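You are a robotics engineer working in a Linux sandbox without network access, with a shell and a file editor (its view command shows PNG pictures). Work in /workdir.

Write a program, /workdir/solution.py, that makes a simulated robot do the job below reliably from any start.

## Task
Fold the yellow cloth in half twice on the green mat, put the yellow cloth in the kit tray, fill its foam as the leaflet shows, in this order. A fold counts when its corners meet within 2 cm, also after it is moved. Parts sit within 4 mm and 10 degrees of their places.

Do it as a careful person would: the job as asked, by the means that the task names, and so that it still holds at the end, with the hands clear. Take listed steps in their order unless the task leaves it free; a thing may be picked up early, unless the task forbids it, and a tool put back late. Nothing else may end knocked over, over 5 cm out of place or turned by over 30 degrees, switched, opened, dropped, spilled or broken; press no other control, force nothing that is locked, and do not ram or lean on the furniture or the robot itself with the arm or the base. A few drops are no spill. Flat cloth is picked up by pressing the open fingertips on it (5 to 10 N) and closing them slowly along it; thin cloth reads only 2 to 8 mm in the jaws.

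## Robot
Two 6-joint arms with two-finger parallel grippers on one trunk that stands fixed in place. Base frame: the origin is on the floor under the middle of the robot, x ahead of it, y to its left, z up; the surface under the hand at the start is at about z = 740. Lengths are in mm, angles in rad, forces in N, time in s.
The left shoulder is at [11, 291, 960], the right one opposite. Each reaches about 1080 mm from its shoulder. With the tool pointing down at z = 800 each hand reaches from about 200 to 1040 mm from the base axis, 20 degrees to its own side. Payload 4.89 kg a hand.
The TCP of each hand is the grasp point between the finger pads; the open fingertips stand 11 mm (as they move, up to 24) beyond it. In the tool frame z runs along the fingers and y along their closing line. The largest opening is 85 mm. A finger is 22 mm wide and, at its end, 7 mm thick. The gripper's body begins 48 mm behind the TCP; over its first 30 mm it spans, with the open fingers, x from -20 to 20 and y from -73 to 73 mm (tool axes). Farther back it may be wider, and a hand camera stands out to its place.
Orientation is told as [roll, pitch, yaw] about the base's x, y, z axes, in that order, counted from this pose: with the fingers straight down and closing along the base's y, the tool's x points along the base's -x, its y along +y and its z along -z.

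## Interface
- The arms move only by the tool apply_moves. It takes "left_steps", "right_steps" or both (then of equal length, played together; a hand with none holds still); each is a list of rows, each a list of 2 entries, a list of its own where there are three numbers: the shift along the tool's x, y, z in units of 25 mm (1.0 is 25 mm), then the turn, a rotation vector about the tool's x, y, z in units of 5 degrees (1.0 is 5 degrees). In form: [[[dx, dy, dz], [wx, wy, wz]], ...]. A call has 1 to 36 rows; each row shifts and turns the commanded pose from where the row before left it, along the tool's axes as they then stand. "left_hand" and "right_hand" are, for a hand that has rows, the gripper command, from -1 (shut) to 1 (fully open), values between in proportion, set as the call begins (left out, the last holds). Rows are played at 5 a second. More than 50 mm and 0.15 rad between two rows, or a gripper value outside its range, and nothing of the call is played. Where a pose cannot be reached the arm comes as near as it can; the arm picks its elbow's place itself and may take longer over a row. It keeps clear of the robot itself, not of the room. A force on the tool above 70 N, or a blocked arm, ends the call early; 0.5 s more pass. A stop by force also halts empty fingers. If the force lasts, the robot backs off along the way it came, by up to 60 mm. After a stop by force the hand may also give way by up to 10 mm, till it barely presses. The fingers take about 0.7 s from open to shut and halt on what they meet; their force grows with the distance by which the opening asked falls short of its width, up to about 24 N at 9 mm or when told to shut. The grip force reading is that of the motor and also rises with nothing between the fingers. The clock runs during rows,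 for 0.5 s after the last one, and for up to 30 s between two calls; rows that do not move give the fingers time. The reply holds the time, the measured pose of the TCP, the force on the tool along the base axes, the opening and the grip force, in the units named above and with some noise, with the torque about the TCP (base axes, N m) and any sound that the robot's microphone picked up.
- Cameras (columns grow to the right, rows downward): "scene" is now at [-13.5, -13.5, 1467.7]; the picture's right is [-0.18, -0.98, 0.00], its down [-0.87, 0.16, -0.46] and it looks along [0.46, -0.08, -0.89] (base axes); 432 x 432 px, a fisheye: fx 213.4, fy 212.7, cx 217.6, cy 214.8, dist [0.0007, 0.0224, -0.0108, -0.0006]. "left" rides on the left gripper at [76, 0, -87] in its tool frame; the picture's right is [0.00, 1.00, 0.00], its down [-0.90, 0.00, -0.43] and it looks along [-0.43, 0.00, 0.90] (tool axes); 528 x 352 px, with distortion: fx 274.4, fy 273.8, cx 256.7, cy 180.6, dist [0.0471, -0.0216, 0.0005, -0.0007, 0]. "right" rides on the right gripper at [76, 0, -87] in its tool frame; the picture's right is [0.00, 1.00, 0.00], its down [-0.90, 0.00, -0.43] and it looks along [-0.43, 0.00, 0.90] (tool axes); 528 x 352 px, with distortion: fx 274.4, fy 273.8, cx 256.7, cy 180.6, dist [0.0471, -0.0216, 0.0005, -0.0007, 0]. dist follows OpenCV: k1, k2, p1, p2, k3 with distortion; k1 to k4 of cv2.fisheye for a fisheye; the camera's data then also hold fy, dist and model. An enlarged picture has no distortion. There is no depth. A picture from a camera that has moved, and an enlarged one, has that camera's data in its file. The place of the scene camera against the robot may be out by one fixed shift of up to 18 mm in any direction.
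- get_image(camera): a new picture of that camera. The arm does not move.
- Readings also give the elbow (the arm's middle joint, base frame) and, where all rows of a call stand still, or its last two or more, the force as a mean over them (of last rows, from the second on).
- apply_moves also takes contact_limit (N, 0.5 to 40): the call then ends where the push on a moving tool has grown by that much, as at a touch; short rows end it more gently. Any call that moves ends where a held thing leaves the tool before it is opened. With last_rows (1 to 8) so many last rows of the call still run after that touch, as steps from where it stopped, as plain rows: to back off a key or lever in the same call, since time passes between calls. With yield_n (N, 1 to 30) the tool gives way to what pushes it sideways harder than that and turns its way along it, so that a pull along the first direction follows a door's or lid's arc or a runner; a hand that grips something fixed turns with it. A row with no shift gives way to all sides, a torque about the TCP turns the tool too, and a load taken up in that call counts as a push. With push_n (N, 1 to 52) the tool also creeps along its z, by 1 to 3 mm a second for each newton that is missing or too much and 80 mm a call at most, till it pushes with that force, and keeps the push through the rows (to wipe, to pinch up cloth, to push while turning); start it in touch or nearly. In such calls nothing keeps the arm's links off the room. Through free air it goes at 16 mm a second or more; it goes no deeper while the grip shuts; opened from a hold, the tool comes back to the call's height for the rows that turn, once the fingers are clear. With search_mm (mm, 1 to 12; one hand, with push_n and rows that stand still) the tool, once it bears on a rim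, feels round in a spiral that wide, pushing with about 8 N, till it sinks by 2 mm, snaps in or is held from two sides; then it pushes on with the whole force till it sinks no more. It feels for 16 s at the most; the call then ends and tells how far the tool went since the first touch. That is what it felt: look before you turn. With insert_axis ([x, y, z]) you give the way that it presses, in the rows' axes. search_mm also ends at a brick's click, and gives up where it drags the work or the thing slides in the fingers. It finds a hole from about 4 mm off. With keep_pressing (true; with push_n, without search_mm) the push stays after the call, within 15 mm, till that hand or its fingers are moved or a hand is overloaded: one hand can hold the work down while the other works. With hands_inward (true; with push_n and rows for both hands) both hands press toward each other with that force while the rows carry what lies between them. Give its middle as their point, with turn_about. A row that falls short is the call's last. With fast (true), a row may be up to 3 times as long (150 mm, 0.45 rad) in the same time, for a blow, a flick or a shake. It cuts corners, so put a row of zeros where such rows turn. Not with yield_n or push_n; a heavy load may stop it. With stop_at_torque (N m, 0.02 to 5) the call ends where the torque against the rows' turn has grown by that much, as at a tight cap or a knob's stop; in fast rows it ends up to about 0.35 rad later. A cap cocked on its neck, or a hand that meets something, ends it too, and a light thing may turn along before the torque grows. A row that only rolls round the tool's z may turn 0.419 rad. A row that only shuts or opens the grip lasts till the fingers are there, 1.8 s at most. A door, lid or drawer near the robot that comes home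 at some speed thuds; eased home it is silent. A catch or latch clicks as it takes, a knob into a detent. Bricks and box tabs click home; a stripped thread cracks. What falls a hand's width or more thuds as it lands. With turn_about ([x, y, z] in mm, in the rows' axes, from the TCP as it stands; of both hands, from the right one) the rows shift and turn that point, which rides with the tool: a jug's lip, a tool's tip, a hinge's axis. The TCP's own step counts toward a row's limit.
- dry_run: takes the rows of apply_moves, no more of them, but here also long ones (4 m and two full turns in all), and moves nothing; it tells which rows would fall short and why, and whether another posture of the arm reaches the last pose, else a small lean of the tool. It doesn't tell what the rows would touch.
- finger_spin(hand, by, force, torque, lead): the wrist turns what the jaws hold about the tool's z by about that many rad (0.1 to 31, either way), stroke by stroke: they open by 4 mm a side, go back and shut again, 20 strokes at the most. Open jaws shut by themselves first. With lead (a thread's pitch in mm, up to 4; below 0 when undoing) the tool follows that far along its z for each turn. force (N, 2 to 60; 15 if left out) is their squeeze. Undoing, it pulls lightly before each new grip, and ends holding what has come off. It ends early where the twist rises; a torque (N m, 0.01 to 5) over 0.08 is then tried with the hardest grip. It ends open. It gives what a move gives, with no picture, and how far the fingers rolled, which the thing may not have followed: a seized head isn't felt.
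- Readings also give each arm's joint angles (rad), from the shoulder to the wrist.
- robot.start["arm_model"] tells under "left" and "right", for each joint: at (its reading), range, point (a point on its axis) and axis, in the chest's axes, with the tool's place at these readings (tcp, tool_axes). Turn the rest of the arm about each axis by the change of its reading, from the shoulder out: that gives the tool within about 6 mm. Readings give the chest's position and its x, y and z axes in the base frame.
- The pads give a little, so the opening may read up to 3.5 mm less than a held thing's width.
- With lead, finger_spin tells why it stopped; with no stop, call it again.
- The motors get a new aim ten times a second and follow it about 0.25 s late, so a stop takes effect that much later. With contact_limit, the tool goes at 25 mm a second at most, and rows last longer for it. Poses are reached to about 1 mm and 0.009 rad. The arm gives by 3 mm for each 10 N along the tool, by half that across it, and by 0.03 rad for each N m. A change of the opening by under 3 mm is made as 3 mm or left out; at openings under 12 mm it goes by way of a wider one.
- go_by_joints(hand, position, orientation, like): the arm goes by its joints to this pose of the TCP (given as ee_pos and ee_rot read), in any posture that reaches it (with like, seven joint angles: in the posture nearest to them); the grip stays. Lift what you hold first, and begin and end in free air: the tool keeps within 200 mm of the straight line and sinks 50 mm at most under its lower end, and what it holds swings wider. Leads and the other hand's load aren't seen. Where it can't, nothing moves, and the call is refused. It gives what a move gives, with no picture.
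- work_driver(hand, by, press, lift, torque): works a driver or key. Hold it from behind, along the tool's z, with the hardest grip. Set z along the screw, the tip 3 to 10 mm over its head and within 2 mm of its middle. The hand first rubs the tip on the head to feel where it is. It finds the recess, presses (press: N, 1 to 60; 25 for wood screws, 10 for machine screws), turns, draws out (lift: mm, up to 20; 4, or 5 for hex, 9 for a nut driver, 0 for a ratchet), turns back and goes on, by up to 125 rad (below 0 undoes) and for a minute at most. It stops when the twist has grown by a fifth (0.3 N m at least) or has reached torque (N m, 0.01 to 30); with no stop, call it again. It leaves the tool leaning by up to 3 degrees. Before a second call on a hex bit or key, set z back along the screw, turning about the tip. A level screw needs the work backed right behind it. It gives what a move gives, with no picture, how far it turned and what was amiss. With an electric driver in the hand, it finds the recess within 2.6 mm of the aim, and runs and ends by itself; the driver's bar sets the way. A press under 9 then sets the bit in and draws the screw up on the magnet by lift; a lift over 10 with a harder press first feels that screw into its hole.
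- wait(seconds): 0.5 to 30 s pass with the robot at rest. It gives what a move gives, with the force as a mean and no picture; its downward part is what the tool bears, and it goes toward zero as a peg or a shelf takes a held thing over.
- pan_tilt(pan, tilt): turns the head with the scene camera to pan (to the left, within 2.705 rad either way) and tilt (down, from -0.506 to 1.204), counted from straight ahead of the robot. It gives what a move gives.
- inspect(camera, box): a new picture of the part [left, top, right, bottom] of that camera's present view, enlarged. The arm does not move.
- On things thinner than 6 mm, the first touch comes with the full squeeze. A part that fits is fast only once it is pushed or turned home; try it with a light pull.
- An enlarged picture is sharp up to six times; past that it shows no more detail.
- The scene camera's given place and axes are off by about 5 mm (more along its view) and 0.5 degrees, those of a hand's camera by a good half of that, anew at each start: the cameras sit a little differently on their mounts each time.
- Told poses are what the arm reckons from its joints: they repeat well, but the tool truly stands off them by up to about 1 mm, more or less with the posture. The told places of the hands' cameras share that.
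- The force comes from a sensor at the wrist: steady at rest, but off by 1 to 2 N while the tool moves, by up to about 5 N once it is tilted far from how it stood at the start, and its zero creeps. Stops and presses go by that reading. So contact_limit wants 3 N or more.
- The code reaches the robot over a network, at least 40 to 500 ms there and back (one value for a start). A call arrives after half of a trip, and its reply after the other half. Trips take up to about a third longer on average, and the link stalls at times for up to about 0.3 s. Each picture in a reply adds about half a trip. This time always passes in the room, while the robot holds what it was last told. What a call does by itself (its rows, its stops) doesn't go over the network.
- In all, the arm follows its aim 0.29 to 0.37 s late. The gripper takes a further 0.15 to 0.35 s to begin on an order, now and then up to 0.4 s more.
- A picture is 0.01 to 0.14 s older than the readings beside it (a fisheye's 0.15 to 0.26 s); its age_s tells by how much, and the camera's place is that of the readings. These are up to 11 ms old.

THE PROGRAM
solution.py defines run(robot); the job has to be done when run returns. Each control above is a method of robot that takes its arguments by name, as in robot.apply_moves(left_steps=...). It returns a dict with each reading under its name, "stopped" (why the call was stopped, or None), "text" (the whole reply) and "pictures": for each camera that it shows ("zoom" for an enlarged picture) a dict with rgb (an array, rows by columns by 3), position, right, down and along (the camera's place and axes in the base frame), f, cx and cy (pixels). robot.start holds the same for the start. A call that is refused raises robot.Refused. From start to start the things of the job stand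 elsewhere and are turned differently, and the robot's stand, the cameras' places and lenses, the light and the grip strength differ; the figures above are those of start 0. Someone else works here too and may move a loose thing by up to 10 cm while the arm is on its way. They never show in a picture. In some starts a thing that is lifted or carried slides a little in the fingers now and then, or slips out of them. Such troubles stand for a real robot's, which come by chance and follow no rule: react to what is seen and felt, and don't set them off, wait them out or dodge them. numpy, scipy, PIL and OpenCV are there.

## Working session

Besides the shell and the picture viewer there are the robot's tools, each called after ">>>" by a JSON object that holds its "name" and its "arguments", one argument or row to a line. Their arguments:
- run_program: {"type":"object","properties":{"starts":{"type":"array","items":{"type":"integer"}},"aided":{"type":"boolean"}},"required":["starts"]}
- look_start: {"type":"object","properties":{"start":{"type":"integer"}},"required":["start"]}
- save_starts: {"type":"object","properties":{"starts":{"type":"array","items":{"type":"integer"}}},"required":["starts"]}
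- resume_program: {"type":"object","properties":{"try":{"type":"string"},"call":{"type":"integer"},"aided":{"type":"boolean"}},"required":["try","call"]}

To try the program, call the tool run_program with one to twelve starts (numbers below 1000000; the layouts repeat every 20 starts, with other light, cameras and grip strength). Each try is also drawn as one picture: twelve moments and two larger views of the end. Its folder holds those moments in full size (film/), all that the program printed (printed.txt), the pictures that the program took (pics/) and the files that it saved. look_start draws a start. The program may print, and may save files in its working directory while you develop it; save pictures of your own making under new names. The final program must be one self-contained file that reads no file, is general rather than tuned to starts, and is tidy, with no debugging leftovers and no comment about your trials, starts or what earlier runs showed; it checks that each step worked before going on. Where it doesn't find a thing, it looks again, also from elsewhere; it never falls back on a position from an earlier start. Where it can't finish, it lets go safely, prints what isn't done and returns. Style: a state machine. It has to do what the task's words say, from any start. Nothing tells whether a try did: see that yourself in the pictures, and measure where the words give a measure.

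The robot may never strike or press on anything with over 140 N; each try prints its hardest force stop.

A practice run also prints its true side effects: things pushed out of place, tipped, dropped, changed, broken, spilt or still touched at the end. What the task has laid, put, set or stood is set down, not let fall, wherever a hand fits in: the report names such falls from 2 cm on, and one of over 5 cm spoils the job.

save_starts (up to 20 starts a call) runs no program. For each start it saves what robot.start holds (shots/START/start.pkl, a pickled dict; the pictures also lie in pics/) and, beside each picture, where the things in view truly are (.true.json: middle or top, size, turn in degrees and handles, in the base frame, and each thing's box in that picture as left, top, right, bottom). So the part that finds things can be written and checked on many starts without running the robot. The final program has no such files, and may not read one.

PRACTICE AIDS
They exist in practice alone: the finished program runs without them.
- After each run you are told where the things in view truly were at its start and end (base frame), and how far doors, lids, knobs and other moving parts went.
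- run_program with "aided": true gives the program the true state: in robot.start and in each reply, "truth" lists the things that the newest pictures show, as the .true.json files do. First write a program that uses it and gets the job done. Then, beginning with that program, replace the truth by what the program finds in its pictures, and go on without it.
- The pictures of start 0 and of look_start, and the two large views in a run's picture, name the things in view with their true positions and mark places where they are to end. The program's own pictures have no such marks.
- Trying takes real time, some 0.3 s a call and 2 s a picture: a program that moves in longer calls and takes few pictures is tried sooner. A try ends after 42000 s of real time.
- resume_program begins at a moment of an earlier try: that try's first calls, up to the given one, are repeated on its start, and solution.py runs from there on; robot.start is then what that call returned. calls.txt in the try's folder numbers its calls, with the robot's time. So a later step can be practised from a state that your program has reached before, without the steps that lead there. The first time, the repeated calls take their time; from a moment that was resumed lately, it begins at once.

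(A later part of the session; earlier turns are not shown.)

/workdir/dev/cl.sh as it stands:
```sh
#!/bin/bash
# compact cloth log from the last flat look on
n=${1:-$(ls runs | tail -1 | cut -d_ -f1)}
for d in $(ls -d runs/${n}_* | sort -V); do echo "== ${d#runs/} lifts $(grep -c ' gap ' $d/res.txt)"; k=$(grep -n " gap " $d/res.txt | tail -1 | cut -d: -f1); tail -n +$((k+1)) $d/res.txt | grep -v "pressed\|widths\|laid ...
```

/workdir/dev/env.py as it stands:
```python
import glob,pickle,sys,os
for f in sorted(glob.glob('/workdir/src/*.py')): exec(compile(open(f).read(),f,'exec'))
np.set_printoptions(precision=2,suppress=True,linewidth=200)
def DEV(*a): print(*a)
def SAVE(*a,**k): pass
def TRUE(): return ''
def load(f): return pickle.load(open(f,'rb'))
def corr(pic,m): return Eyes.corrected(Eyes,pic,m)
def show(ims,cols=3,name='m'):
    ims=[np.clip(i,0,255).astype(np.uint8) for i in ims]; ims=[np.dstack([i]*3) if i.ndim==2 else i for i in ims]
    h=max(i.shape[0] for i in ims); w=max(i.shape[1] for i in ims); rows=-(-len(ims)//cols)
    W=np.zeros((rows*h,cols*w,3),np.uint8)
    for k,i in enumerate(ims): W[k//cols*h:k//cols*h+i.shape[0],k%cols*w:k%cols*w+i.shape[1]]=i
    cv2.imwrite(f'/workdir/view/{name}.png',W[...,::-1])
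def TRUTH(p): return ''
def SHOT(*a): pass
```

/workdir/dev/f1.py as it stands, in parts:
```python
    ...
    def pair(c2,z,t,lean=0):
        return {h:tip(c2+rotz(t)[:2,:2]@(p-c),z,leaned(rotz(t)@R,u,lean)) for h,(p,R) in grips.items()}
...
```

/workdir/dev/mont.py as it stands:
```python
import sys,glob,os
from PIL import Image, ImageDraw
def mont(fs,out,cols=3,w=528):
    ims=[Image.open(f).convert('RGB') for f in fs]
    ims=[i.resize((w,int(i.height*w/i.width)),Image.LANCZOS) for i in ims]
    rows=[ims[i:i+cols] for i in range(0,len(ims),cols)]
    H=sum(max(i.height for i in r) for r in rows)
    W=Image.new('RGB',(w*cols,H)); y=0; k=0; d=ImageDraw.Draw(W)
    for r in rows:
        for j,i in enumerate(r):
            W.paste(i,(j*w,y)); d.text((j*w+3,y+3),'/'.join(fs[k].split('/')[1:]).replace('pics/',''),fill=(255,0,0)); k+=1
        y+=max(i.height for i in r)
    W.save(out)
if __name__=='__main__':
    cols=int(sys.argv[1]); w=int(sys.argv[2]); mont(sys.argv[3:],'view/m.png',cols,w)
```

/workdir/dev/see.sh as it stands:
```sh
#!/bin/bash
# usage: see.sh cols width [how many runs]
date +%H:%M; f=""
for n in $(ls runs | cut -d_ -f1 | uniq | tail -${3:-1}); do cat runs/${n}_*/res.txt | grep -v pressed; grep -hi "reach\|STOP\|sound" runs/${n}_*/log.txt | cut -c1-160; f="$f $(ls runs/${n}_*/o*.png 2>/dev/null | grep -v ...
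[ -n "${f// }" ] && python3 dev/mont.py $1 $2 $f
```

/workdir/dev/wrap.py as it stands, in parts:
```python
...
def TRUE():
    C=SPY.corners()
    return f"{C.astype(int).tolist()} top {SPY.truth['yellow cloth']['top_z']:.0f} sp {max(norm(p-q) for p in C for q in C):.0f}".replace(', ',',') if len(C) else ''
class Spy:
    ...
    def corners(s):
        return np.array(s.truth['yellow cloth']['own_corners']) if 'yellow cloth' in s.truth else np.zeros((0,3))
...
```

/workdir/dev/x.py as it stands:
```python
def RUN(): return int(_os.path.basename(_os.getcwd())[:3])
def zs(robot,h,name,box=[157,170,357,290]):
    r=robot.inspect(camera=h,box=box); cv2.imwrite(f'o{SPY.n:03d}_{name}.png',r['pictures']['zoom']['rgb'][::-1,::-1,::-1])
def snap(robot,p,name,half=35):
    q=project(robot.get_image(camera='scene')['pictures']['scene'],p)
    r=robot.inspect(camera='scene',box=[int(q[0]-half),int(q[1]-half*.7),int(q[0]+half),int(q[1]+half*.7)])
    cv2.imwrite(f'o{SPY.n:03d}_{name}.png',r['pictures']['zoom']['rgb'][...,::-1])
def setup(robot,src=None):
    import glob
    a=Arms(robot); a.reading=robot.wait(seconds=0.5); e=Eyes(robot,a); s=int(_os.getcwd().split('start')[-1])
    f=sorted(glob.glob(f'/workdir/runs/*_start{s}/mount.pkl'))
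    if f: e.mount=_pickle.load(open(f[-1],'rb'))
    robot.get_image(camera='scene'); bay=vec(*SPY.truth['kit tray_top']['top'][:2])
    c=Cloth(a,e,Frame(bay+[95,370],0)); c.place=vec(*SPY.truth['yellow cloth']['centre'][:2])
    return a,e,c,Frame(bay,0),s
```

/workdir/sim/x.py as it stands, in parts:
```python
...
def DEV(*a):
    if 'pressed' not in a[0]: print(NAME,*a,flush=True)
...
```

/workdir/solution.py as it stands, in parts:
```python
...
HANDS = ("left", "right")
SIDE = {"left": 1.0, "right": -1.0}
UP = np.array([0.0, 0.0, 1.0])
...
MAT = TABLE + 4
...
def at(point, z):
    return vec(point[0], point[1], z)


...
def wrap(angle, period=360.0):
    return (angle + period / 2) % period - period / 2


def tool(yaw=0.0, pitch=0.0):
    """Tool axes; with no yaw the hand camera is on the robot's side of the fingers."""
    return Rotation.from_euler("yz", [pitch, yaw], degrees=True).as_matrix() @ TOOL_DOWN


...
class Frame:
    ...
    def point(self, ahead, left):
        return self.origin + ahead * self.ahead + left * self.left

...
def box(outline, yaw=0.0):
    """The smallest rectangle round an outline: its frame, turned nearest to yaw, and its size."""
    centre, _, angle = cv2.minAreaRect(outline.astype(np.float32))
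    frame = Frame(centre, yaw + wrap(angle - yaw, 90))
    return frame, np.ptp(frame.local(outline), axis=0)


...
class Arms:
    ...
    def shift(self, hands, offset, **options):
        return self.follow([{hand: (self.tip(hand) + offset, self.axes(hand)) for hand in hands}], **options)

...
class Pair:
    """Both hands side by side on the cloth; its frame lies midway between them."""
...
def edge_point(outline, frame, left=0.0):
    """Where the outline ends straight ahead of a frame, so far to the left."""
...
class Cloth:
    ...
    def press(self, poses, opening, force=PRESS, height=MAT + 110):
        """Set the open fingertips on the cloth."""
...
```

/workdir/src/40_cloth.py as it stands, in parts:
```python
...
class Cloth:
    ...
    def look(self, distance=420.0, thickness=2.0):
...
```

>>> {"name": "run_program", "arguments": {
  "starts": [2,3,4,5,6,7,9,10,11,13],
  "aided": true
}}

```text
start 2: the program ran to its end; ended at 376 s after 170 calls; force stops 0; side effects: none; picture: runs/111_start2/film.png
truly, at the start (base frame, mm): yellow cloth middle [789.0, 172.0, 758.0], its own corners [[770.0, 223.0, 749.0], [709.0, 186.0, 745.0], [861.0, 69.0, 745.0], [906.0, 220.0, 746.0]], 37% lying open; green mat top [725.0, 180.0, 744.0], turned 90.0 degrees; kit tray top [630.0, -190.0, 744.0], turned -90.0 degrees; blue spray bottle middle [625.0, -346.0, 789.0], turned 179.0 degrees; red primer bottle middle [770.0, -385.0, 774.0], turned 57.0 degrees; green wax tube middle [443.0, -239.0, 780.0], turned 16.0 degrees; pocket squeegee middle [559.0, -345.0, 789.0], turned -90.0 degrees; felt block middle [677.0, -472.0, 770.0], turned -126.0 degrees; kit tray middle [680.0, -190.0, 755.0], turned -90.0 degrees
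truly, at the end (base frame, mm): yellow cloth middle [629.0, -187.0, 748.0], its own corners [[697.0, -116.0, 745.0], [701.0, -127.0, 749.0], [698.0, -115.0, 748.0], [699.0, -116.0, 747.0]], 26% lying open; green mat top [725.0, 180.0, 744.0], turned 90.0 degrees; kit tray top [630.0, -190.0, 744.0], turned -90.0 degrees; blue spray bottle middle [625.0, -346.0, 789.0], turned 179.0 degrees; red primer bottle middle [770.0, -385.0, 774.0], turned 57.0 degrees; green wax tube middle [443.0, -239.0, 780.0], turned 16.0 degrees; pocket squeegee middle [559.0, -345.0, 789.0], turned -90.0 degrees; felt block middle [677.0, -472.0, 770.0], turned -126.0 degrees; kit tray middle [680.0, -190.0, 755.0], turned -90.0 degrees; cleaning kit leaflet middle [959.0, -293.0, 873.0], turned -88.0 degrees

start 3: the program ran to its end; ended at 342 s after 150 calls; force stops 0; side effects: none; picture: runs/111_start3/film.png
truly, at the start (base frame, mm): yellow cloth middle [759.0, 264.0, 759.0], its own corners [[721.0, 332.0, 761.0], [681.0, 264.0, 745.0], [849.0, 171.0, 746.0], [891.0, 317.0, 745.0]], 32% lying open; green mat top [725.0, 180.0, 744.0], turned 90.0 degrees; kit tray top [630.0, -190.0, 744.0], turned -90.0 degrees; blue spray bottle middle [647.0, -431.0, 789.0], turned -131.0 degrees; red primer bottle middle [664.0, -379.0, 774.0], turned -6.0 degrees; green wax tube middle [808.0, -374.0, 780.0], turned 58.0 degrees; pocket squeegee middle [559.0, -345.0, 789.0], turned -90.0 degrees; felt block middle [470.0, -422.0, 770.0], turned -134.0 degrees; kit tray middle [680.0, -190.0, 755.0], turned -90.0 degrees
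truly, at the end (base frame, mm): yellow cloth middle [628.0, -189.0, 748.0], its own corners [[699.0, -122.0, 745.0], [700.0, -128.0, 748.0], [696.0, -120.0, 749.0], [700.0, -122.0, 747.0]], 25% lying open; green mat top [725.0, 180.0, 744.0], turned 90.0 degrees; kit tray top [630.0, -190.0, 744.0], turned -90.0 degrees; blue spray bottle middle [647.0, -431.0, 789.0], turned -131.0 degrees; red primer bottle middle [664.0, -379.0, 774.0], turned -6.0 degrees; green wax tube middle [808.0, -374.0, 780.0], turned 58.0 degrees; pocket squeegee middle [559.0, -345.0, 789.0], turned -90.0 degrees; felt block middle [470.0, -422.0, 770.0], turned -134.0 degrees; kit tray middle [680.0, -190.0, 755.0], turned -90.0 degrees; cleaning kit leaflet middle [984.0, -285.0, 873.0], turned -90.0 degrees

start 4: the program ran to its end; ended at 427 s after 181 calls; force stops 0; side effects: microfibre is still touched; picture: runs/111_start4/film.png
truly, at the start (base frame, mm): yellow cloth middle [736.0, 213.0, 761.0], its own corners [[699.0, 258.0, 745.0], [664.0, 195.0, 745.0], [850.0, 216.0, 745.0], [798.0, 338.0, 745.0]], 30% lying open; green mat top [675.0, 180.0, 744.0], turned 90.0 degrees; kit tray top [580.0, -190.0, 744.0], turned -90.0 degrees; blue spray bottle middle [733.0, -427.0, 789.0], turned -82.0 degrees; red primer bottle middle [759.0, -358.0, 774.0], turned 19.0 degrees; green wax tube middle [562.0, -344.0, 780.0], turned -133.0 degrees; pocket squeegee middle [509.0, -345.0, 789.0], turned -90.0 degrees; felt block middle [659.0, -347.0, 770.0], turned -109.0 degrees; kit tray middle [630.0, -190.0, 755.0], turned -90.0 degrees
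truly, at the end (base frame, mm): yellow cloth middle [588.0, -182.0, 749.0], its own corners [[643.0, -101.0, 745.0], [649.0, -119.0, 756.0], [644.0, -104.0, 754.0], [635.0, -105.0, 757.0]], 25% lying open; green mat top [675.0, 180.0, 744.0], turned 90.0 degrees; kit tray top [580.0, -190.0, 744.0], turned -90.0 degrees; blue spray bottle middle [733.0, -427.0, 789.0], turned -82.0 degrees; green wax tube middle [562.0, -344.0, 780.0], turned -133.0 degrees; pocket squeegee middle [509.0, -345.0, 789.0], turned -90.0 degrees; kit tray middle [630.0, -190.0, 755.0], turned -90.0 degrees; cleaning kit leaflet middle [911.0, -305.0, 873.0], turned -86.0 degrees

start 5: the program ran to its end; ended at 208 s after 100 calls; force stops 0; side effects: none; picture: runs/111_start5/film.png
truly, at the start (base frame, mm): yellow cloth middle [641.0, 194.0, 760.0], its own corners [[595.0, 226.0, 758.0], [568.0, 159.0, 745.0], [759.0, 144.0, 745.0], [742.0, 298.0, 747.0]], 32% lying open; green mat top [675.0, 180.0, 744.0], turned 90.0 degrees; kit tray top [580.0, -190.0, 744.0], turned -90.0 degrees; blue spray bottle middle [681.0, -410.0, 789.0], turned -118.0 degrees; red primer bottle middle [617.0, -355.0, 774.0], turned 105.0 degrees; green wax tube middle [765.0, -371.0, 780.0], turned 141.0 degrees; pocket squeegee middle [509.0, -345.0, 789.0], turned -90.0 degrees; felt block middle [578.0, -460.0, 770.0], turned -22.0 degrees; kit tray middle [630.0, -190.0, 755.0], turned -90.0 degrees
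truly, at the end (base frame, mm): yellow cloth middle [579.0, -187.0, 748.0], its own corners [[647.0, -116.0, 745.0], [650.0, -131.0, 748.0], [648.0, -113.0, 747.0], [648.0, -119.0, 746.0]], 26% lying open; kit tray top [580.0, -190.0, 744.0], turned -90.0 degrees; blue spray bottle middle [681.0, -410.0, 789.0], turned -118.0 degrees; red primer bottle middle [617.0, -355.0, 774.0], turned 105.0 degrees; green wax tube middle [765.0, -371.0, 780.0], turned 141.0 degrees; pocket squeegee middle [509.0, -345.0, 789.0], turned -90.0 degrees; felt block middle [578.0, -460.0, 770.0], turned -22.0 degrees; kit tray middle [630.0, -190.0, 755.0], turned -90.0 degrees; cleaning kit leaflet middle [919.0, -301.0, 873.0], turned -91.0 degrees

start 6: the program ran to its end; ended at 422 s after 180 calls; force stops 0; side effects: none; picture: runs/111_start6/film.png
truly, at the start (base frame, mm): yellow cloth middle [854.0, 152.0, 758.0], its own corners [[821.0, 198.0, 749.0], [773.0, 145.0, 745.0], [957.0, 91.0, 745.0], [954.0, 240.0, 747.0]], 35% lying open; green mat top [775.0, 80.0, 744.0], turned 90.0 degrees; kit tray top [680.0, -290.0, 744.0], turned -90.0 degrees; blue spray bottle middle [806.0, -470.0, 789.0], turned -100.0 degrees; red primer bottle middle [874.0, -468.0, 774.0], turned 58.0 degrees; green wax tube middle [722.0, -473.0, 780.0], turned -132.0 degrees; pocket squeegee middle [609.0, -445.0, 789.0], turned -90.0 degrees; felt block middle [862.0, -530.0, 770.0], turned -168.0 degrees; kit tray middle [730.0, -290.0, 755.0], turned -90.0 degrees
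truly, at the end (base frame, mm): yellow cloth middle [683.0, -290.0, 749.0], its own corners [[758.0, -229.0, 746.0], [747.0, -234.0, 755.0], [751.0, -219.0, 754.0], [755.0, -230.0, 755.0]], 27% lying open; green mat top [775.0, 80.0, 744.0], turned 90.0 degrees; kit tray top [680.0, -290.0, 744.0], turned -90.0 degrees; blue spray bottle middle [806.0, -470.0, 789.0], turned -100.0 degrees; red primer bottle middle [874.0, -468.0, 774.0], turned 58.0 degrees; green wax tube middle [722.0, -473.0, 780.0], turned -132.0 degrees; pocket squeegee middle [609.0, -445.0, 789.0], turned -90.0 degrees; felt block middle [862.0, -530.0, 770.0], turned -168.0 degrees; kit tray middle [730.0, -290.0, 755.0], turned -90.0 degrees; cleaning kit leaflet middle [1014.0, -390.0, 873.0], turned -90.0 degrees

start 7: the program ran to its end; ended at 342 s after 163 calls; force stops 0; side effects: none; picture: runs/111_start7/film.png
truly, at the start (base frame, mm): yellow cloth middle [765.0, 146.0, 757.0], its own corners [[730.0, 194.0, 753.0], [685.0, 139.0, 745.0], [878.0, 97.0, 745.0], [870.0, 256.0, 746.0]], 40% lying open; green mat top [775.0, 130.0, 744.0], turned 90.0 degrees; kit tray top [680.0, -240.0, 744.0], turned -90.0 degrees; blue spray bottle middle [670.0, -499.0, 789.0], turned -94.0 degrees; red primer bottle middle [824.0, -427.0, 774.0], turned 78.0 degrees; green wax tube middle [504.0, -442.0, 780.0], turned 160.0 degrees; pocket squeegee middle [609.0, -395.0, 789.0], turned -90.0 degrees; felt block middle [756.0, -433.0, 770.0], turned 24.0 degrees; kit tray middle [730.0, -240.0, 755.0], turned -90.0 degrees
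truly, at the end (base frame, mm): yellow cloth middle [697.0, 51.0, 746.0], its own corners [[634.0, 196.0, 748.0], [632.0, -93.0, 750.0], [833.0, -96.0, 748.0], [832.0, 198.0, 745.0]], 82% lying open; green mat top [775.0, 130.0, 744.0], turned 90.0 degrees; kit tray top [680.0, -240.0, 744.0], turned -90.0 degrees; blue spray bottle middle [670.0, -499.0, 789.0], turned -94.0 degrees; green wax tube middle [504.0, -442.0, 780.0], turned 160.0 degrees; pocket squeegee middle [609.0, -395.0, 789.0], turned -90.0 degrees; felt block middle [756.0, -433.0, 770.0], turned 24.0 degrees; kit tray middle [730.0, -240.0, 755.0], turned -90.0 degrees

start 9: the program ran to its end; ended at 158 s after 69 calls; force stops 0; side effects: microfibre is still touched; picture: runs/111_start9/film.png
truly, at the start (base frame, mm): yellow cloth middle [674.0, 271.0, 758.0], its own corners [[657.0, 314.0, 748.0], [591.0, 285.0, 745.0], [753.0, 163.0, 745.0], [802.0, 311.0, 745.0]], 33% lying open; green mat top [675.0, 180.0, 744.0], turned 90.0 degrees; kit tray top [580.0, -190.0, 744.0], turned -90.0 degrees; blue spray bottle middle [605.0, -358.0, 789.0], turned -51.0 degrees; red primer bottle middle [350.0, -285.0, 774.0], turned 3.0 degrees; green wax tube middle [674.0, -349.0, 780.0], turned 54.0 degrees; pocket squeegee middle [509.0, -345.0, 789.0], turned -90.0 degrees; felt block middle [663.0, -451.0, 770.0], turned -61.0 degrees; cleaning kit leaflet middle [897.0, -355.0, 873.0], turned -91.0 degrees; kit tray middle [630.0, -190.0, 755.0], turned -90.0 degrees
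truly, at the end (base frame, mm): yellow cloth middle [594.0, 109.0, 748.0], its own corners [[663.0, 249.0, 745.0], [645.0, -37.0, 752.0], [680.0, -28.0, 752.0], [663.0, 265.0, 745.0]], 53% lying open; green mat top [675.0, 180.0, 744.0], turned 90.0 degrees; kit tray top [580.0, -190.0, 744.0], turned -90.0 degrees; red primer bottle middle [350.0, -285.0, 774.0], turned 3.0 degrees; kit tray middle [630.0, -190.0, 755.0], turned -90.0 degrees

start 10: the program ran to its end; ended at 335 s after 148 calls; force stops 0; side effects: none; picture: runs/111_start10/film.png
truly, at the start (base frame, mm): yellow cloth middle [765.0, 160.0, 759.0], its own corners [[732.0, 224.0, 764.0], [683.0, 152.0, 745.0], [863.0, 86.0, 745.0], [898.0, 235.0, 745.0]], 36% lying open; green mat top [725.0, 130.0, 744.0], turned 90.0 degrees; kit tray top [630.0, -240.0, 744.0], turned -90.0 degrees; blue spray bottle middle [762.0, -516.0, 789.0], turned 160.0 degrees; red primer bottle middle [791.0, -411.0, 774.0], turned -31.0 degrees; green wax tube middle [669.0, -463.0, 780.0], turned -139.0 degrees; pocket squeegee middle [559.0, -395.0, 789.0], turned -90.0 degrees; felt block middle [852.0, -409.0, 770.0], turned 109.0 degrees; kit tray middle [680.0, -240.0, 755.0], turned -90.0 degrees
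truly, at the end (base frame, mm): yellow cloth middle [628.0, -239.0, 748.0], its own corners [[696.0, -168.0, 745.0], [701.0, -184.0, 753.0], [699.0, -173.0, 748.0], [700.0, -169.0, 746.0]], 25% lying open; green mat top [725.0, 130.0, 744.0], turned 90.0 degrees; kit tray top [630.0, -240.0, 744.0], turned -90.0 degrees; blue spray bottle middle [762.0, -516.0, 789.0], turned 160.0 degrees; red primer bottle middle [791.0, -411.0, 774.0], turned -31.0 degrees; green wax tube middle [669.0, -463.0, 780.0], turned -139.0 degrees; pocket squeegee middle [559.0, -395.0, 789.0], turned -90.0 degrees; felt block middle [852.0, -409.0, 770.0], turned 109.0 degrees; kit tray middle [680.0, -240.0, 755.0], turned -90.0 degrees; cleaning kit leaflet middle [984.0, -335.0, 873.0], turned -90.0 degrees

start 11: the program ran to its end; ended at 327 s after 158 calls; force stops 0; side effects: none; picture: runs/111_start11/film.png
truly, at the start (base frame, mm): yellow cloth middle [712.0, 268.0, 760.0], its own corners [[697.0, 321.0, 745.0], [642.0, 253.0, 745.0], [825.0, 234.0, 745.0], [802.0, 373.0, 745.0]], 31% lying open; green mat top [725.0, 180.0, 744.0], turned 90.0 degrees; kit tray top [630.0, -190.0, 744.0], turned -90.0 degrees; blue spray bottle middle [753.0, -392.0, 789.0], turned 173.0 degrees; red primer bottle middle [735.0, -325.0, 774.0], turned 180.0 degrees; green wax tube middle [492.0, -222.0, 780.0], turned -61.0 degrees; pocket squeegee middle [559.0, -345.0, 789.0], turned -90.0 degrees; felt block middle [501.0, -461.0, 770.0], turned -5.0 degrees; kit tray middle [680.0, -190.0, 755.0], turned -90.0 degrees
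truly, at the end (base frame, mm): yellow cloth middle [680.0, 99.0, 748.0], its own corners [[586.0, 239.0, 745.0], [564.0, -12.0, 745.0], [813.0, -24.0, 745.0], [823.0, 238.0, 745.0]], 79% lying open; green mat top [725.0, 180.0, 744.0], turned 90.0 degrees; kit tray top [630.0, -190.0, 744.0], turned -90.0 degrees; blue spray bottle middle [753.0, -392.0, 789.0], turned 173.0 degrees; red primer bottle middle [735.0, -325.0, 774.0], turned 180.0 degrees; green wax tube middle [492.0, -222.0, 780.0], turned -61.0 degrees; pocket squeegee middle [559.0, -345.0, 789.0], turned -90.0 degrees; felt block middle [501.0, -461.0, 770.0], turned -5.0 degrees; kit tray middle [680.0, -190.0, 755.0], turned -90.0 degrees

start 13: the program ran to its end; ended at 362 s after 167 calls; force stops 0; side effects: none; picture: runs/111_start13/film.png
truly, at the start (base frame, mm): yellow cloth middle [730.0, 157.0, 758.0], its own corners [[719.0, 199.0, 748.0], [652.0, 179.0, 745.0], [799.0, 52.0, 746.0], [872.0, 191.0, 746.0]], 34% lying open; kit tray top [630.0, -190.0, 744.0], turned -90.0 degrees; blue spray bottle middle [454.0, -323.0, 789.0], turned 55.0 degrees; red primer bottle middle [794.0, -337.0, 774.0], turned -56.0 degrees; green wax tube middle [622.0, -387.0, 780.0], turned 159.0 degrees; pocket squeegee middle [559.0, -345.0, 789.0], turned -90.0 degrees; felt block middle [703.0, -481.0, 770.0], turned -176.0 degrees; kit tray middle [680.0, -190.0, 755.0], turned -90.0 degrees; cleaning kit leaflet middle [976.0, -302.0, 873.0], turned -92.0 degrees
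truly, at the end (base frame, mm): yellow cloth middle [636.0, -203.0, 752.0], its own corners [[726.0, -192.0, 769.0], [695.0, -116.0, 748.0], [698.0, -114.0, 745.0], [679.0, -140.0, 747.0]], 29% lying open; green mat top [725.0, 180.0, 744.0], turned 90.0 degrees; kit tray top [630.0, -190.0, 744.0], turned -90.0 degrees; blue spray bottle middle [454.0, -323.0, 789.0], turned 55.0 degrees; red primer bottle middle [794.0, -337.0, 774.0], turned -56.0 degrees; green wax tube middle [622.0, -387.0, 780.0], turned 159.0 degrees; pocket squeegee middle [559.0, -345.0, 789.0], turned -90.0 degrees; felt block middle [703.0, -481.0, 770.0], turned -176.0 degrees; kit tray middle [680.0, -190.0, 755.0], turned -90.0 degrees; cleaning kit leaflet middle [976.0, -302.0, 873.0], turned -92.0 degrees
```

```bash
cd /workdir; dev/cl.sh | grep -v "take\|shut"; python3 dev/mont.py 10 160 $(for d in $(ls -d runs/111_* | sort -V); do ls $d/o*look.png | tail -3 | head -1; done) $(for d in $(ls -d runs/111_* | sort -V); do ls $d/o*look.png | tail -2 | head -1; done) $(for d in $(ls -d runs/111_* | sort -V); do ls $d/o*look.png | tail -1; done)
```

```text
== 111_start2 lifts 4
116 look 72484 256. 302. -0.818450927734375 628,246,45 581,-37,50 800,-47,59 809,248,45 t62 sp 365
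131 hangs 2.4, 1.9 826,257,57 819,-32,64 832,-35,66 825,259,63 top 903 sp 294
132 FOLD1 11.2
144 met 4.1, 1.9 715,258,45 710,252,61 704,245,48 714,258,47 t69 sp 18
157 look 21926 154. 151. -1.6 713,259,45 708,253,63 702,246,48 713,259,47 t69 sp 20
157 FOLD2 19.6
164 hangs 2.9, 1.9 814,-117,80 824,-121,88 817,-117,85 816,-116,81 top 928 sp 13
170 look 22282 152. 151. 0.0 697,-116,45 701,-127,49 698,-115,48 699,-116,47 t59 sp 12
170 STOW 12.4
== 111_start3 lifts 3
96 look 74521 257. 306. -1.3 562,263,47 547,-28,45 759,-43,45 763,251,45 t59 sp 364
111 hangs 2.4, 1.9 820,255,58 810,-29,62 821,-37,64 822,255,66 top 903 sp 292
112 FOLD1 16.3
126 met 4.8, 1.9 715,257,45 714,247,47 714,239,50 713,255,47 t73 sp 19
137 look 22006 156. 150. -1.5 713,258,45 713,248,47 713,240,50 711,256,47 t70 sp 19
137 FOLD2 18.7
144 hangs 1.9, 1.9 812,-127,75 819,-127,88 819,-124,84 816,-125,77 top 931 sp 15
150 look 22336 152. 153. -0.4814605712890625 699,-122,45 700,-128,48 696,-120,49 700,-122,47 t69 sp 9
150 STOW 9.0
== 111_start4 lifts 5
134 look 73429 250. 307. -1.8 511,266,45 502,-26,45 720,-34,45 701,249,45 t59 sp 366
149 hangs 2.4, 1.9 778,257,58 766,-26,62 773,-32,68 785,252,73 top 903 sp 289
150 FOLD1 21.4
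162 met 4.5, 1.9 665,258,46 657,234,59 658,241,48 656,252,54 t75 sp 28
173 look 21884 156. 150. -2.8 664,260,45 656,236,59 656,243,48 654,253,54 t71 sp 29
173 FOLD2 28.9
180 hangs 3.2, 1.3 757,-112,82 771,-132,89 758,-124,90 762,-117,90 top 926 sp 25
181 FAILED stopped in row 24 right hand: the held thing left the tool; the commanded pose is now the measured 
== 111_start5 lifts 2
48 look 70572 241. 303. -0.21142578125 579,255,45 563,-28,47 757,-46,50 760,249,45 t55 sp 350
61 hangs 2.6, 1.9 773,259,56 776,-24,68 787,-38,64 773,257,64 top 902 sp 297
62 FOLD1 21.5
76 met 5.1, 1.9 663,259,45 662,247,49 659,265,45 659,257,47 t71 sp 19
87 look 21841 154. 152. -0.5161666870117188 662,260,45 659,250,49 657,267,45 659,257,47 t67 sp 18
87 FOLD2 17.6
94 hangs 3.2, 1.9 761,-120,81 771,-129,90 765,-114,87 763,-121,82 top 931 sp 16
100 look 21849 153. 150. -0.48554229736328125 647,-116,45 650,-131,48 648,-113,47 648,-119,46 t60 sp 18
100 STOW 18.1
== 111_start6 lifts 5
129 look 71749 244. 307. 0.41071540117263794 586,167,45 589,-121,45 773,-129,45 774,161,45 t58 sp 350
143 hangs 2.3, 2.0 873,197,57 871,-81,65 867,-92,67 887,192,69 top 902 sp 289
144 FOLD1 19.3
156 met 4.0, 2.0 763,198,47 762,177,56 759,198,54 760,194,53 t73 sp 23
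167 look 21650 154. 149. -1.0 759,199,47 758,180,56 755,199,54 756,196,52 t70 sp 21
167 FOLD2 21.0
174 hangs 2.3, 2.0 856,-227,74 863,-228,94 861,-214,90 869,-230,82 top 931 sp 21
180 look 22715 156. 157. -2.4 758,-229,46 747,-234,55 751,-219,54 755,-230,55 t67 sp 16
180 STOW 15.6
== 111_start7 lifts 6
163 FAILED the cloth does not lie open
== 111_start9 lifts 2
43 look 69893 239. 307. -0.6319122314453125 576,252,45 573,-43,47 746,-46,51 756,249,45 t61 sp 345
68 hangs 2.4, 1.9 774,247,56 762,-30,74 783,-24,45 778,266,64 top 903 sp 297
69 FOLD1 36.1
== 111_start10 lifts 4
95 look 71942 244. 306. 0.0 626,205,45 620,-82,53 809,-95,50 812,201,45 t57 sp 351
109 hangs 2.4, 2.0 826,247,58 813,-34,59 829,-44,63 824,249,63 top 903 sp 293
110 FOLD1 7.7
124 met 4.0, 2.0 714,248,45 706,232,48 712,225,49 714,246,46 t69 sp 23
135 look 21647 157. 147. -2.4 712,249,45 704,234,48 709,228,49 712,248,47 t67 sp 22
135 FOLD2 21.6
142 hangs 2.9, 2.0 813,-168,83 822,-173,93 823,-176,87 814,-168,81 top 930 sp 15
148 look 22067 154. 152. -2.0 696,-168,45 701,-184,53 699,-173,48 700,-169,46 t66 sp 19
148 STOW 18.6
== 111_start11 lifts 6
158 FAILED the cloth does not lie open
== 111_start13 lifts 5
116 look 73062 254. 307. 1.1 552,245,45 561,-50,45 746,-36,45 762,257,45 t59 sp 367
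130 hangs 2.3, 2.0 821,257,56 802,-25,56 814,-20,63 820,261,63 top 903 sp 287
131 FOLD1 5.1
143 met 3.5, 2.0 715,258,45 715,242,58 710,257,54 714,261,46 t75 sp 22
154 look 21966 152. 151. 0.0 713,259,45 713,246,56 707,260,52 711,262,46 t64 sp 19
154 FOLD2 19.0
161 hangs 2.3, 2.0 819,-162,71 819,-117,97 818,-116,90 787,-137,71 top 931 sp 52
167 look 25356 182. 180. -0.9240493774414062 726,-192,69 695,-116,48 698,-114,45 679,-140,47 t70 sp 86
167 STOW 86.3
```

View /workdir/view/m.png

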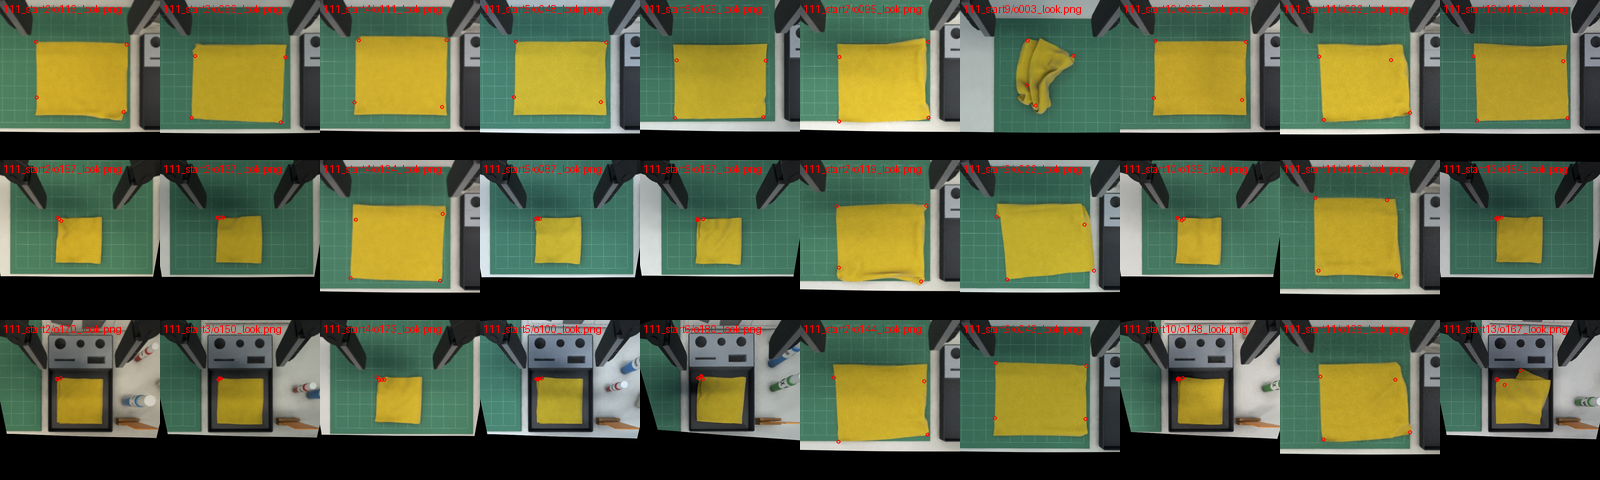

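```bash
cd /workdir; python3 - <<'E'
import cv2,glob,numpy as np
R=[]
for s in (2,3,4,6,7,10,11,13):
    F=sorted(glob.glob(f'/workdir/runs/111_start{s}/o*look.png')); I=[cv2.resize(cv2.imread(f)[90:430,70:450],(220,197),interpolation=cv2.INTER_AREA) for f in F[:7]]
    cv2.putText(I[0],str(s),(3,15),0,.6,(255,255,255),2); R.append(np.hstack(I+[I[0]*0]*(7-len(I))))
cv2.imwrite('/workdir/view/m.png',np.vstack(R))
E
```

```text
(no output)
```

View /workdir/view/m.png

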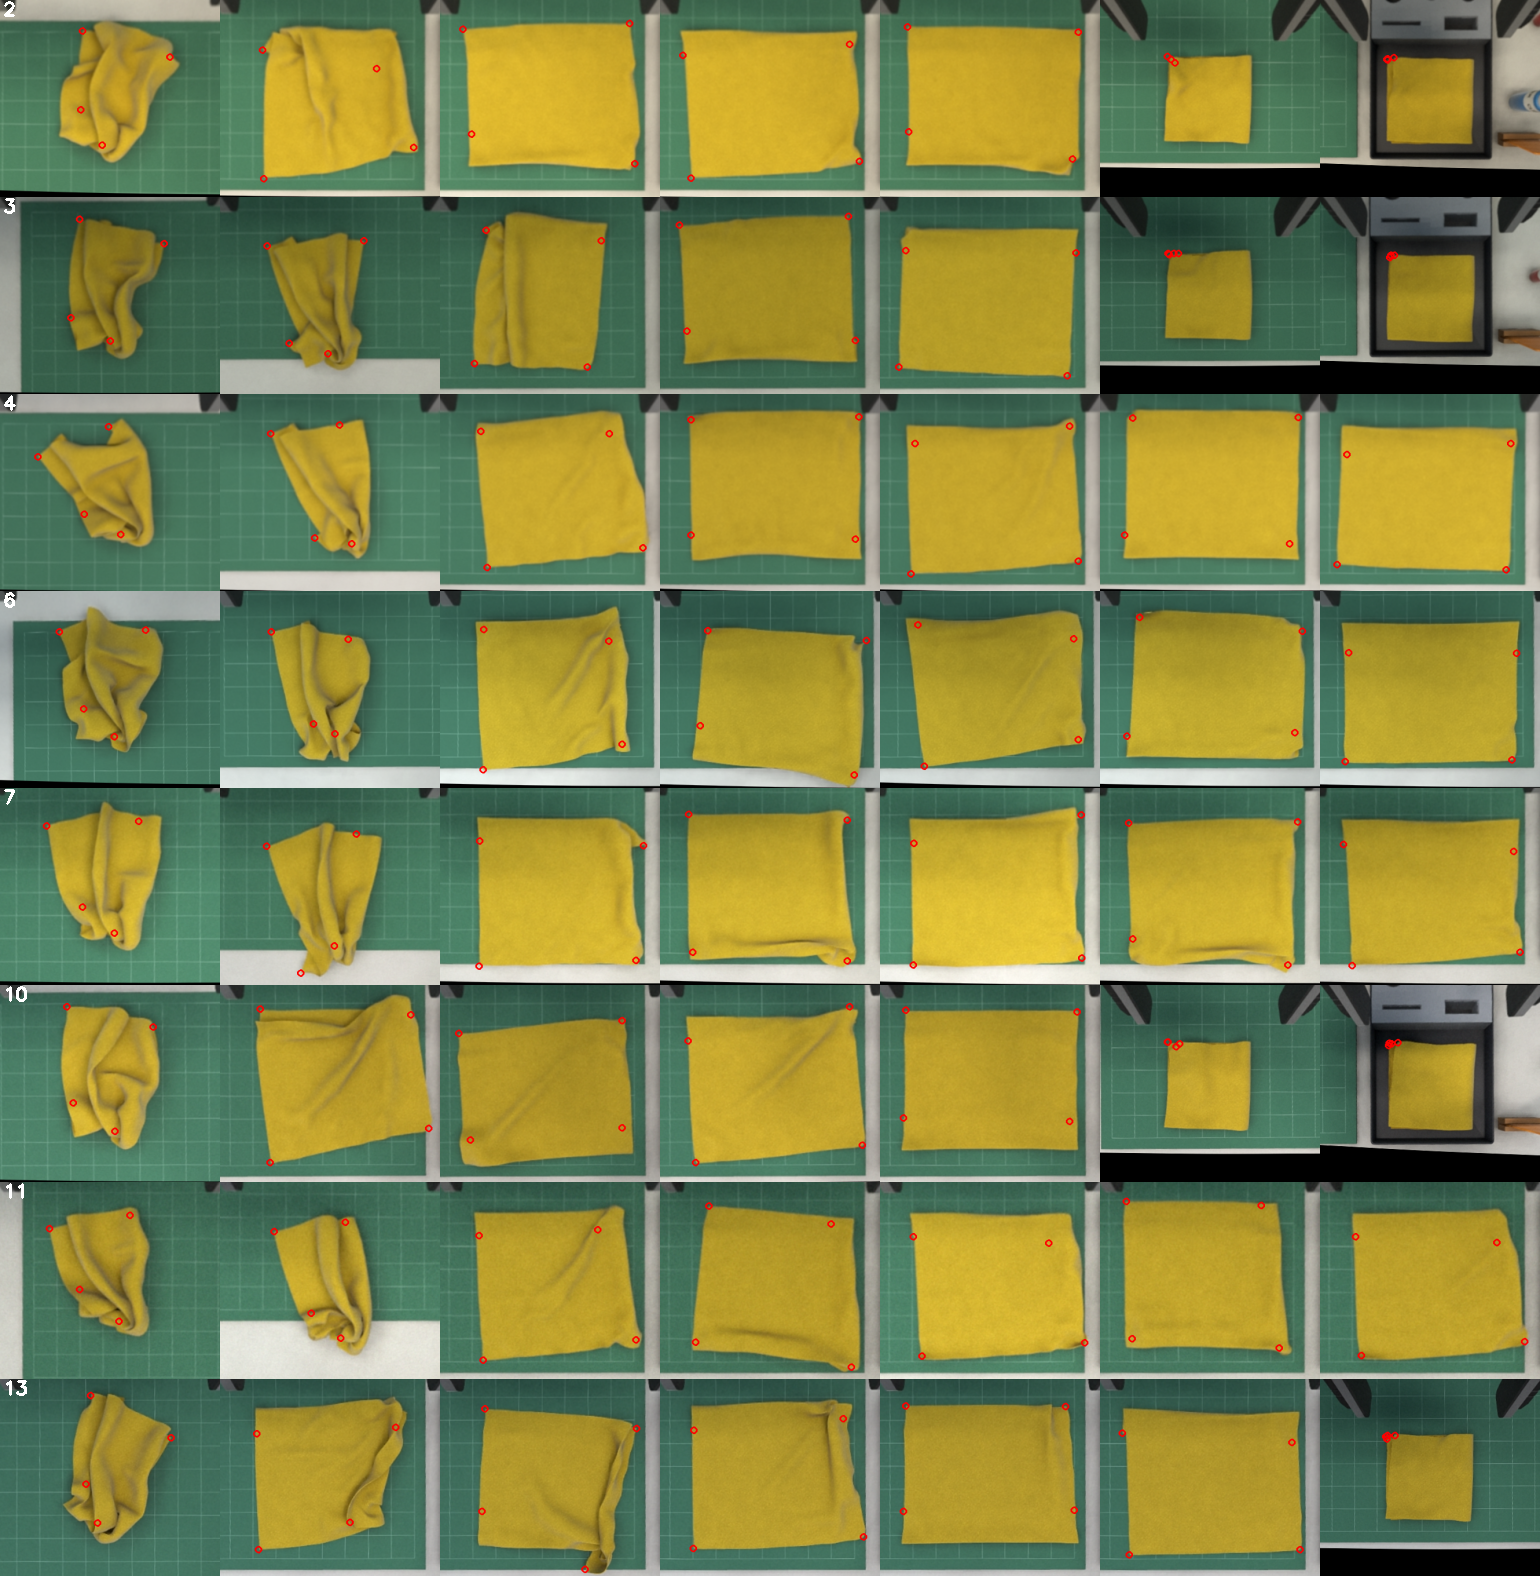

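```bash
cd /workdir && cat > dev/u4.py <<'E'
def run(robot):
    a,e,c,bay,s=setup(robot); c.look()
    for way,force,opening,dist in ((90,4,50,70),(180,8,30,70)):
        f=box(c.outline,way)[0]; l,r=c.corners(f.yaw); pair=Pair(l-(opening/2+14)*f.ahead-35*f.left,r-(opening/2+14)*f.ahead+35*f.left)
        tips=sorted([pair.frame.point(0,k*pair.half) for k in(1,-1)],key=lambda p:-p[1]-p[0])
        P={h:(at(t,MAT+3),tool(wrap(f.yaw+90,180)*1.0 if way==90 else f.yaw+90*SIDE[h])) for h,t in zip(HANDS,tips)}
        c.press(P,opening,force); DEV('pressed0',[a.force(h) for h in HANDS])
        for k in range(2):
            a.shift(HANDS,at(dist/2*f.ahead,0),speed=40); DEV('slid',[a.force(h) for h in HANDS],TRUE())
        a.shift(HANDS,40*UP,speed=60); c.look()
E
cat src/*.py dev/x.py dev/u4.py dev/wrap.py > solution.py; grep " look " runs/111_start11/res.txt | cut -c1-150
```

```text
3 look 27739 [222. 168.] 7.1 [[697,321,745],[642,253,745],[825,234,745],[802,373,745]] top 798 sp 200
26 look 28546 [246. 146.] 16.3 [[538,236,747],[495,185,741],[695,177,745],[679,300,745]] top 802 sp 217
47 look 65307 [258. 277.] 3.7 [[548,221,748],[583,-43,746],[773,23,750],[763,228,745]] top 768 sp 325
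70 look 69464 [266. 293.] -5.2 [[579,234,745],[536,-35,745],[783,0,745],[814,211,745]] top 778 sp 371
92 look 69821 [259. 291.] 4.0 [[555,223,758],[578,-58,758],[750,4,753],[761,238,745]] top 766 sp 348
116 look 69769 [266. 292.] 0.0 [[585,240,745],[569,-14,745],[815,17,745],[822,250,745]] top 765 sp 366
139 look 70372 [257. 295.] 2.4 [[556,224,757],[580,-58,747],[751,-10,746],[761,234,745]] top 764 sp 344
```

>>> {"name": "resume_program", "arguments": {
  "try": "111_start11",
  "call": 47,
  "aided": true
}}

```text
start 11: the program ran to its end; ended at 85 s after 5 calls; force stops 0; side effects: none; picture: runs/112_start11/film.png
truly, at the start (base frame, mm): yellow cloth middle [712.0, 268.0, 760.0], its own corners [[697.0, 321.0, 745.0], [642.0, 253.0, 745.0], [825.0, 234.0, 745.0], [802.0, 373.0, 745.0]], 31% lying open; green mat top [725.0, 180.0, 744.0], turned 90.0 degrees; kit tray top [630.0, -190.0, 744.0], turned -90.0 degrees; blue spray bottle middle [753.0, -392.0, 789.0], turned 173.0 degrees; red primer bottle middle [735.0, -325.0, 774.0], turned 180.0 degrees; green wax tube middle [492.0, -222.0, 780.0], turned -61.0 degrees; pocket squeegee middle [559.0, -345.0, 789.0], turned -90.0 degrees; felt block middle [501.0, -461.0, 770.0], turned -5.0 degrees; kit tray middle [680.0, -190.0, 755.0], turned -90.0 degrees
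truly, at the end (base frame, mm): yellow cloth middle [698.0, 87.0, 748.0], its own corners [[548.0, 221.0, 748.0], [583.0, -43.0, 746.0], [773.0, 23.0, 750.0], [763.0, 228.0, 745.0]], 74% lying open; green mat top [725.0, 180.0, 744.0], turned 90.0 degrees; kit tray top [630.0, -190.0, 744.0], turned -90.0 degrees; blue spray bottle middle [753.0, -392.0, 789.0], turned 173.0 degrees; red primer bottle middle [735.0, -325.0, 774.0], turned 180.0 degrees; green wax tube middle [492.0, -222.0, 780.0], turned -61.0 degrees; pocket squeegee middle [559.0, -345.0, 789.0], turned -90.0 degrees; felt block middle [501.0, -461.0, 770.0], turned -5.0 degrees; kit tray middle [680.0, -190.0, 755.0], turned -90.0 degrees
```

```bash
cd /workdir && dev/see.sh 4 350 2>&1 | cut -c1-200 | head -30; python3 dev/mont.py 4 350 runs/112*/o*.png
```

```text
23:55
5 look 65180 [258. 278.] 4.0 [[548,221,748],[583,-43,746],[773,23,750],[763,228,745]] top 768 sp 325
5 FAILED the arms have no room
```

View /workdir/view/m.png

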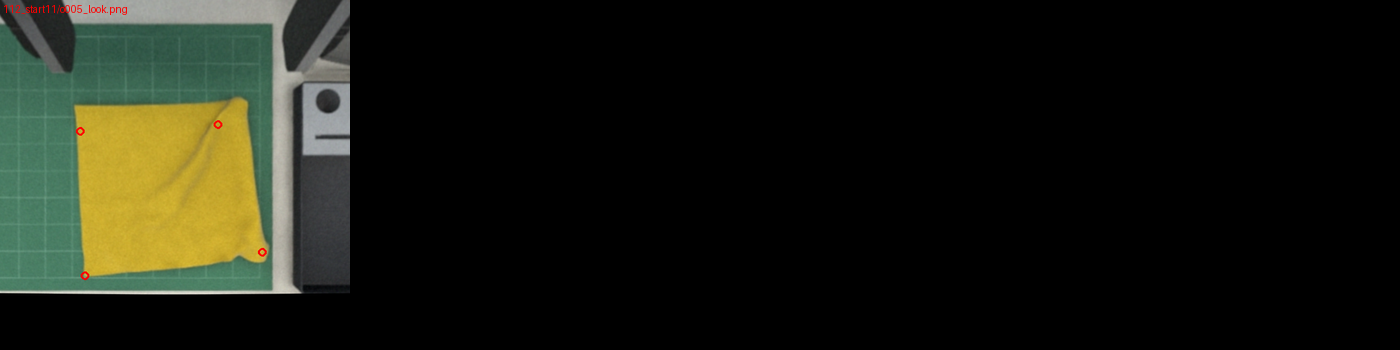

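```bash
cd /workdir && cat > dev/u4.py <<'E'
def run(robot):
    a,e,c,bay,s=setup(robot); c.look()
    for way,force,opening,dist in ((90,4,80,90),(90,9,80,60),(0,6,30,60)):
        f=box(c.outline,way)[0]; t=edge_point(c.outline,f)-(20 if way else 80)*f.ahead; H=['left']
        c.press({'left':(at(t,MAT+3),tool(f.yaw))},opening,force); DEV('0',a.force('left'))
        for k in range(2):
            a.shift(H,at(dist/2*f.ahead,0),speed=40); DEV('slid',a.force('left'),TRUE())
        a.shift(H,40*UP,speed=60); c.look()
E
cat src/*.py dev/x.py dev/u4.py dev/wrap.py > solution.py
```

```text
(no output)
```

>>> {"name": "resume_program", "arguments": {
  "try": "111_start11",
  "call": 47,
  "aided": true
}}

```text
start 11: the program ran to its end; ended at 127 s after 29 calls; force stops 0; side effects: none; picture: runs/113_start11/film.png
truly, at the start (base frame, mm): yellow cloth middle [712.0, 268.0, 760.0], its own corners [[697.0, 321.0, 745.0], [642.0, 253.0, 745.0], [825.0, 234.0, 745.0], [802.0, 373.0, 745.0]], 31% lying open; green mat top [725.0, 180.0, 744.0], turned 90.0 degrees; kit tray top [630.0, -190.0, 744.0], turned -90.0 degrees; blue spray bottle middle [753.0, -392.0, 789.0], turned 173.0 degrees; red primer bottle middle [735.0, -325.0, 774.0], turned 180.0 degrees; green wax tube middle [492.0, -222.0, 780.0], turned -61.0 degrees; pocket squeegee middle [559.0, -345.0, 789.0], turned -90.0 degrees; felt block middle [501.0, -461.0, 770.0], turned -5.0 degrees; kit tray middle [680.0, -190.0, 755.0], turned -90.0 degrees
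truly, at the end (base frame, mm): yellow cloth middle [684.0, 199.0, 748.0], its own corners [[550.0, 347.0, 749.0], [559.0, 56.0, 745.0], [759.0, 121.0, 751.0], [745.0, 325.0, 745.0]], 78% lying open; green mat top [725.0, 180.0, 744.0], turned 90.0 degrees; kit tray top [630.0, -190.0, 744.0], turned -90.0 degrees; blue spray bottle middle [753.0, -392.0, 789.0], turned 173.0 degrees; red primer bottle middle [735.0, -325.0, 774.0], turned 180.0 degrees; green wax tube middle [492.0, -222.0, 780.0], turned -61.0 degrees; pocket squeegee middle [559.0, -345.0, 789.0], turned -90.0 degrees; felt block middle [501.0, -461.0, 770.0], turned -5.0 degrees; kit tray middle [680.0, -190.0, 755.0], turned -90.0 degrees
```

```bash
cd /workdir && dev/see.sh 4 350 2>&1 | cut -c1-200 | head -30; python3 dev/mont.py 4 350 runs/113*/o*.png
```

```text
23:57
5 look 65185 [258. 277.] 3.9 [[548,221,748],[583,-43,746],[773,23,750],[763,228,745]] top 768 sp 325
11 0 [-0.2  0.3  3.6]
12 slid [ 0.9 -3.   3.6] [[546,254,749],[580,-30,745],[767,43,750],[757,243,745]] top 775 sp 325
13 slid [ 0.1 -2.4  2.7] [[544,292,749],[567,3,745],[762,67,752],[753,270,745]] top 775 sp 325
20 look 68342 [252. 300.] 3.1 [[544,293,748],[567,3,745],[762,67,752],[753,271,745]] top 774 sp 326
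26 0 [-0.8  1.   9.8]
27 slid [ 1.5 -6.1 10.3] [[550,316,749],[561,25,745],[761,91,751],[748,293,745]] top 774 sp 327
28 slid [ 0.8 -6.5  9.3] [[549,347,749],[559,56,745],[759,121,751],[745,324,745]] top 774 sp 326
29 FAILED stopped in row 4 (left hand): the held thing left the tool; the commanded pose is now the measured one
     STOP stopped in row 4 (left hand): the held thing left the tool; the commanded pose is now the measured one
## FAILED stopped in row 4 (left hand): the held thing left the tool; the commanded pose is now the measured one
```

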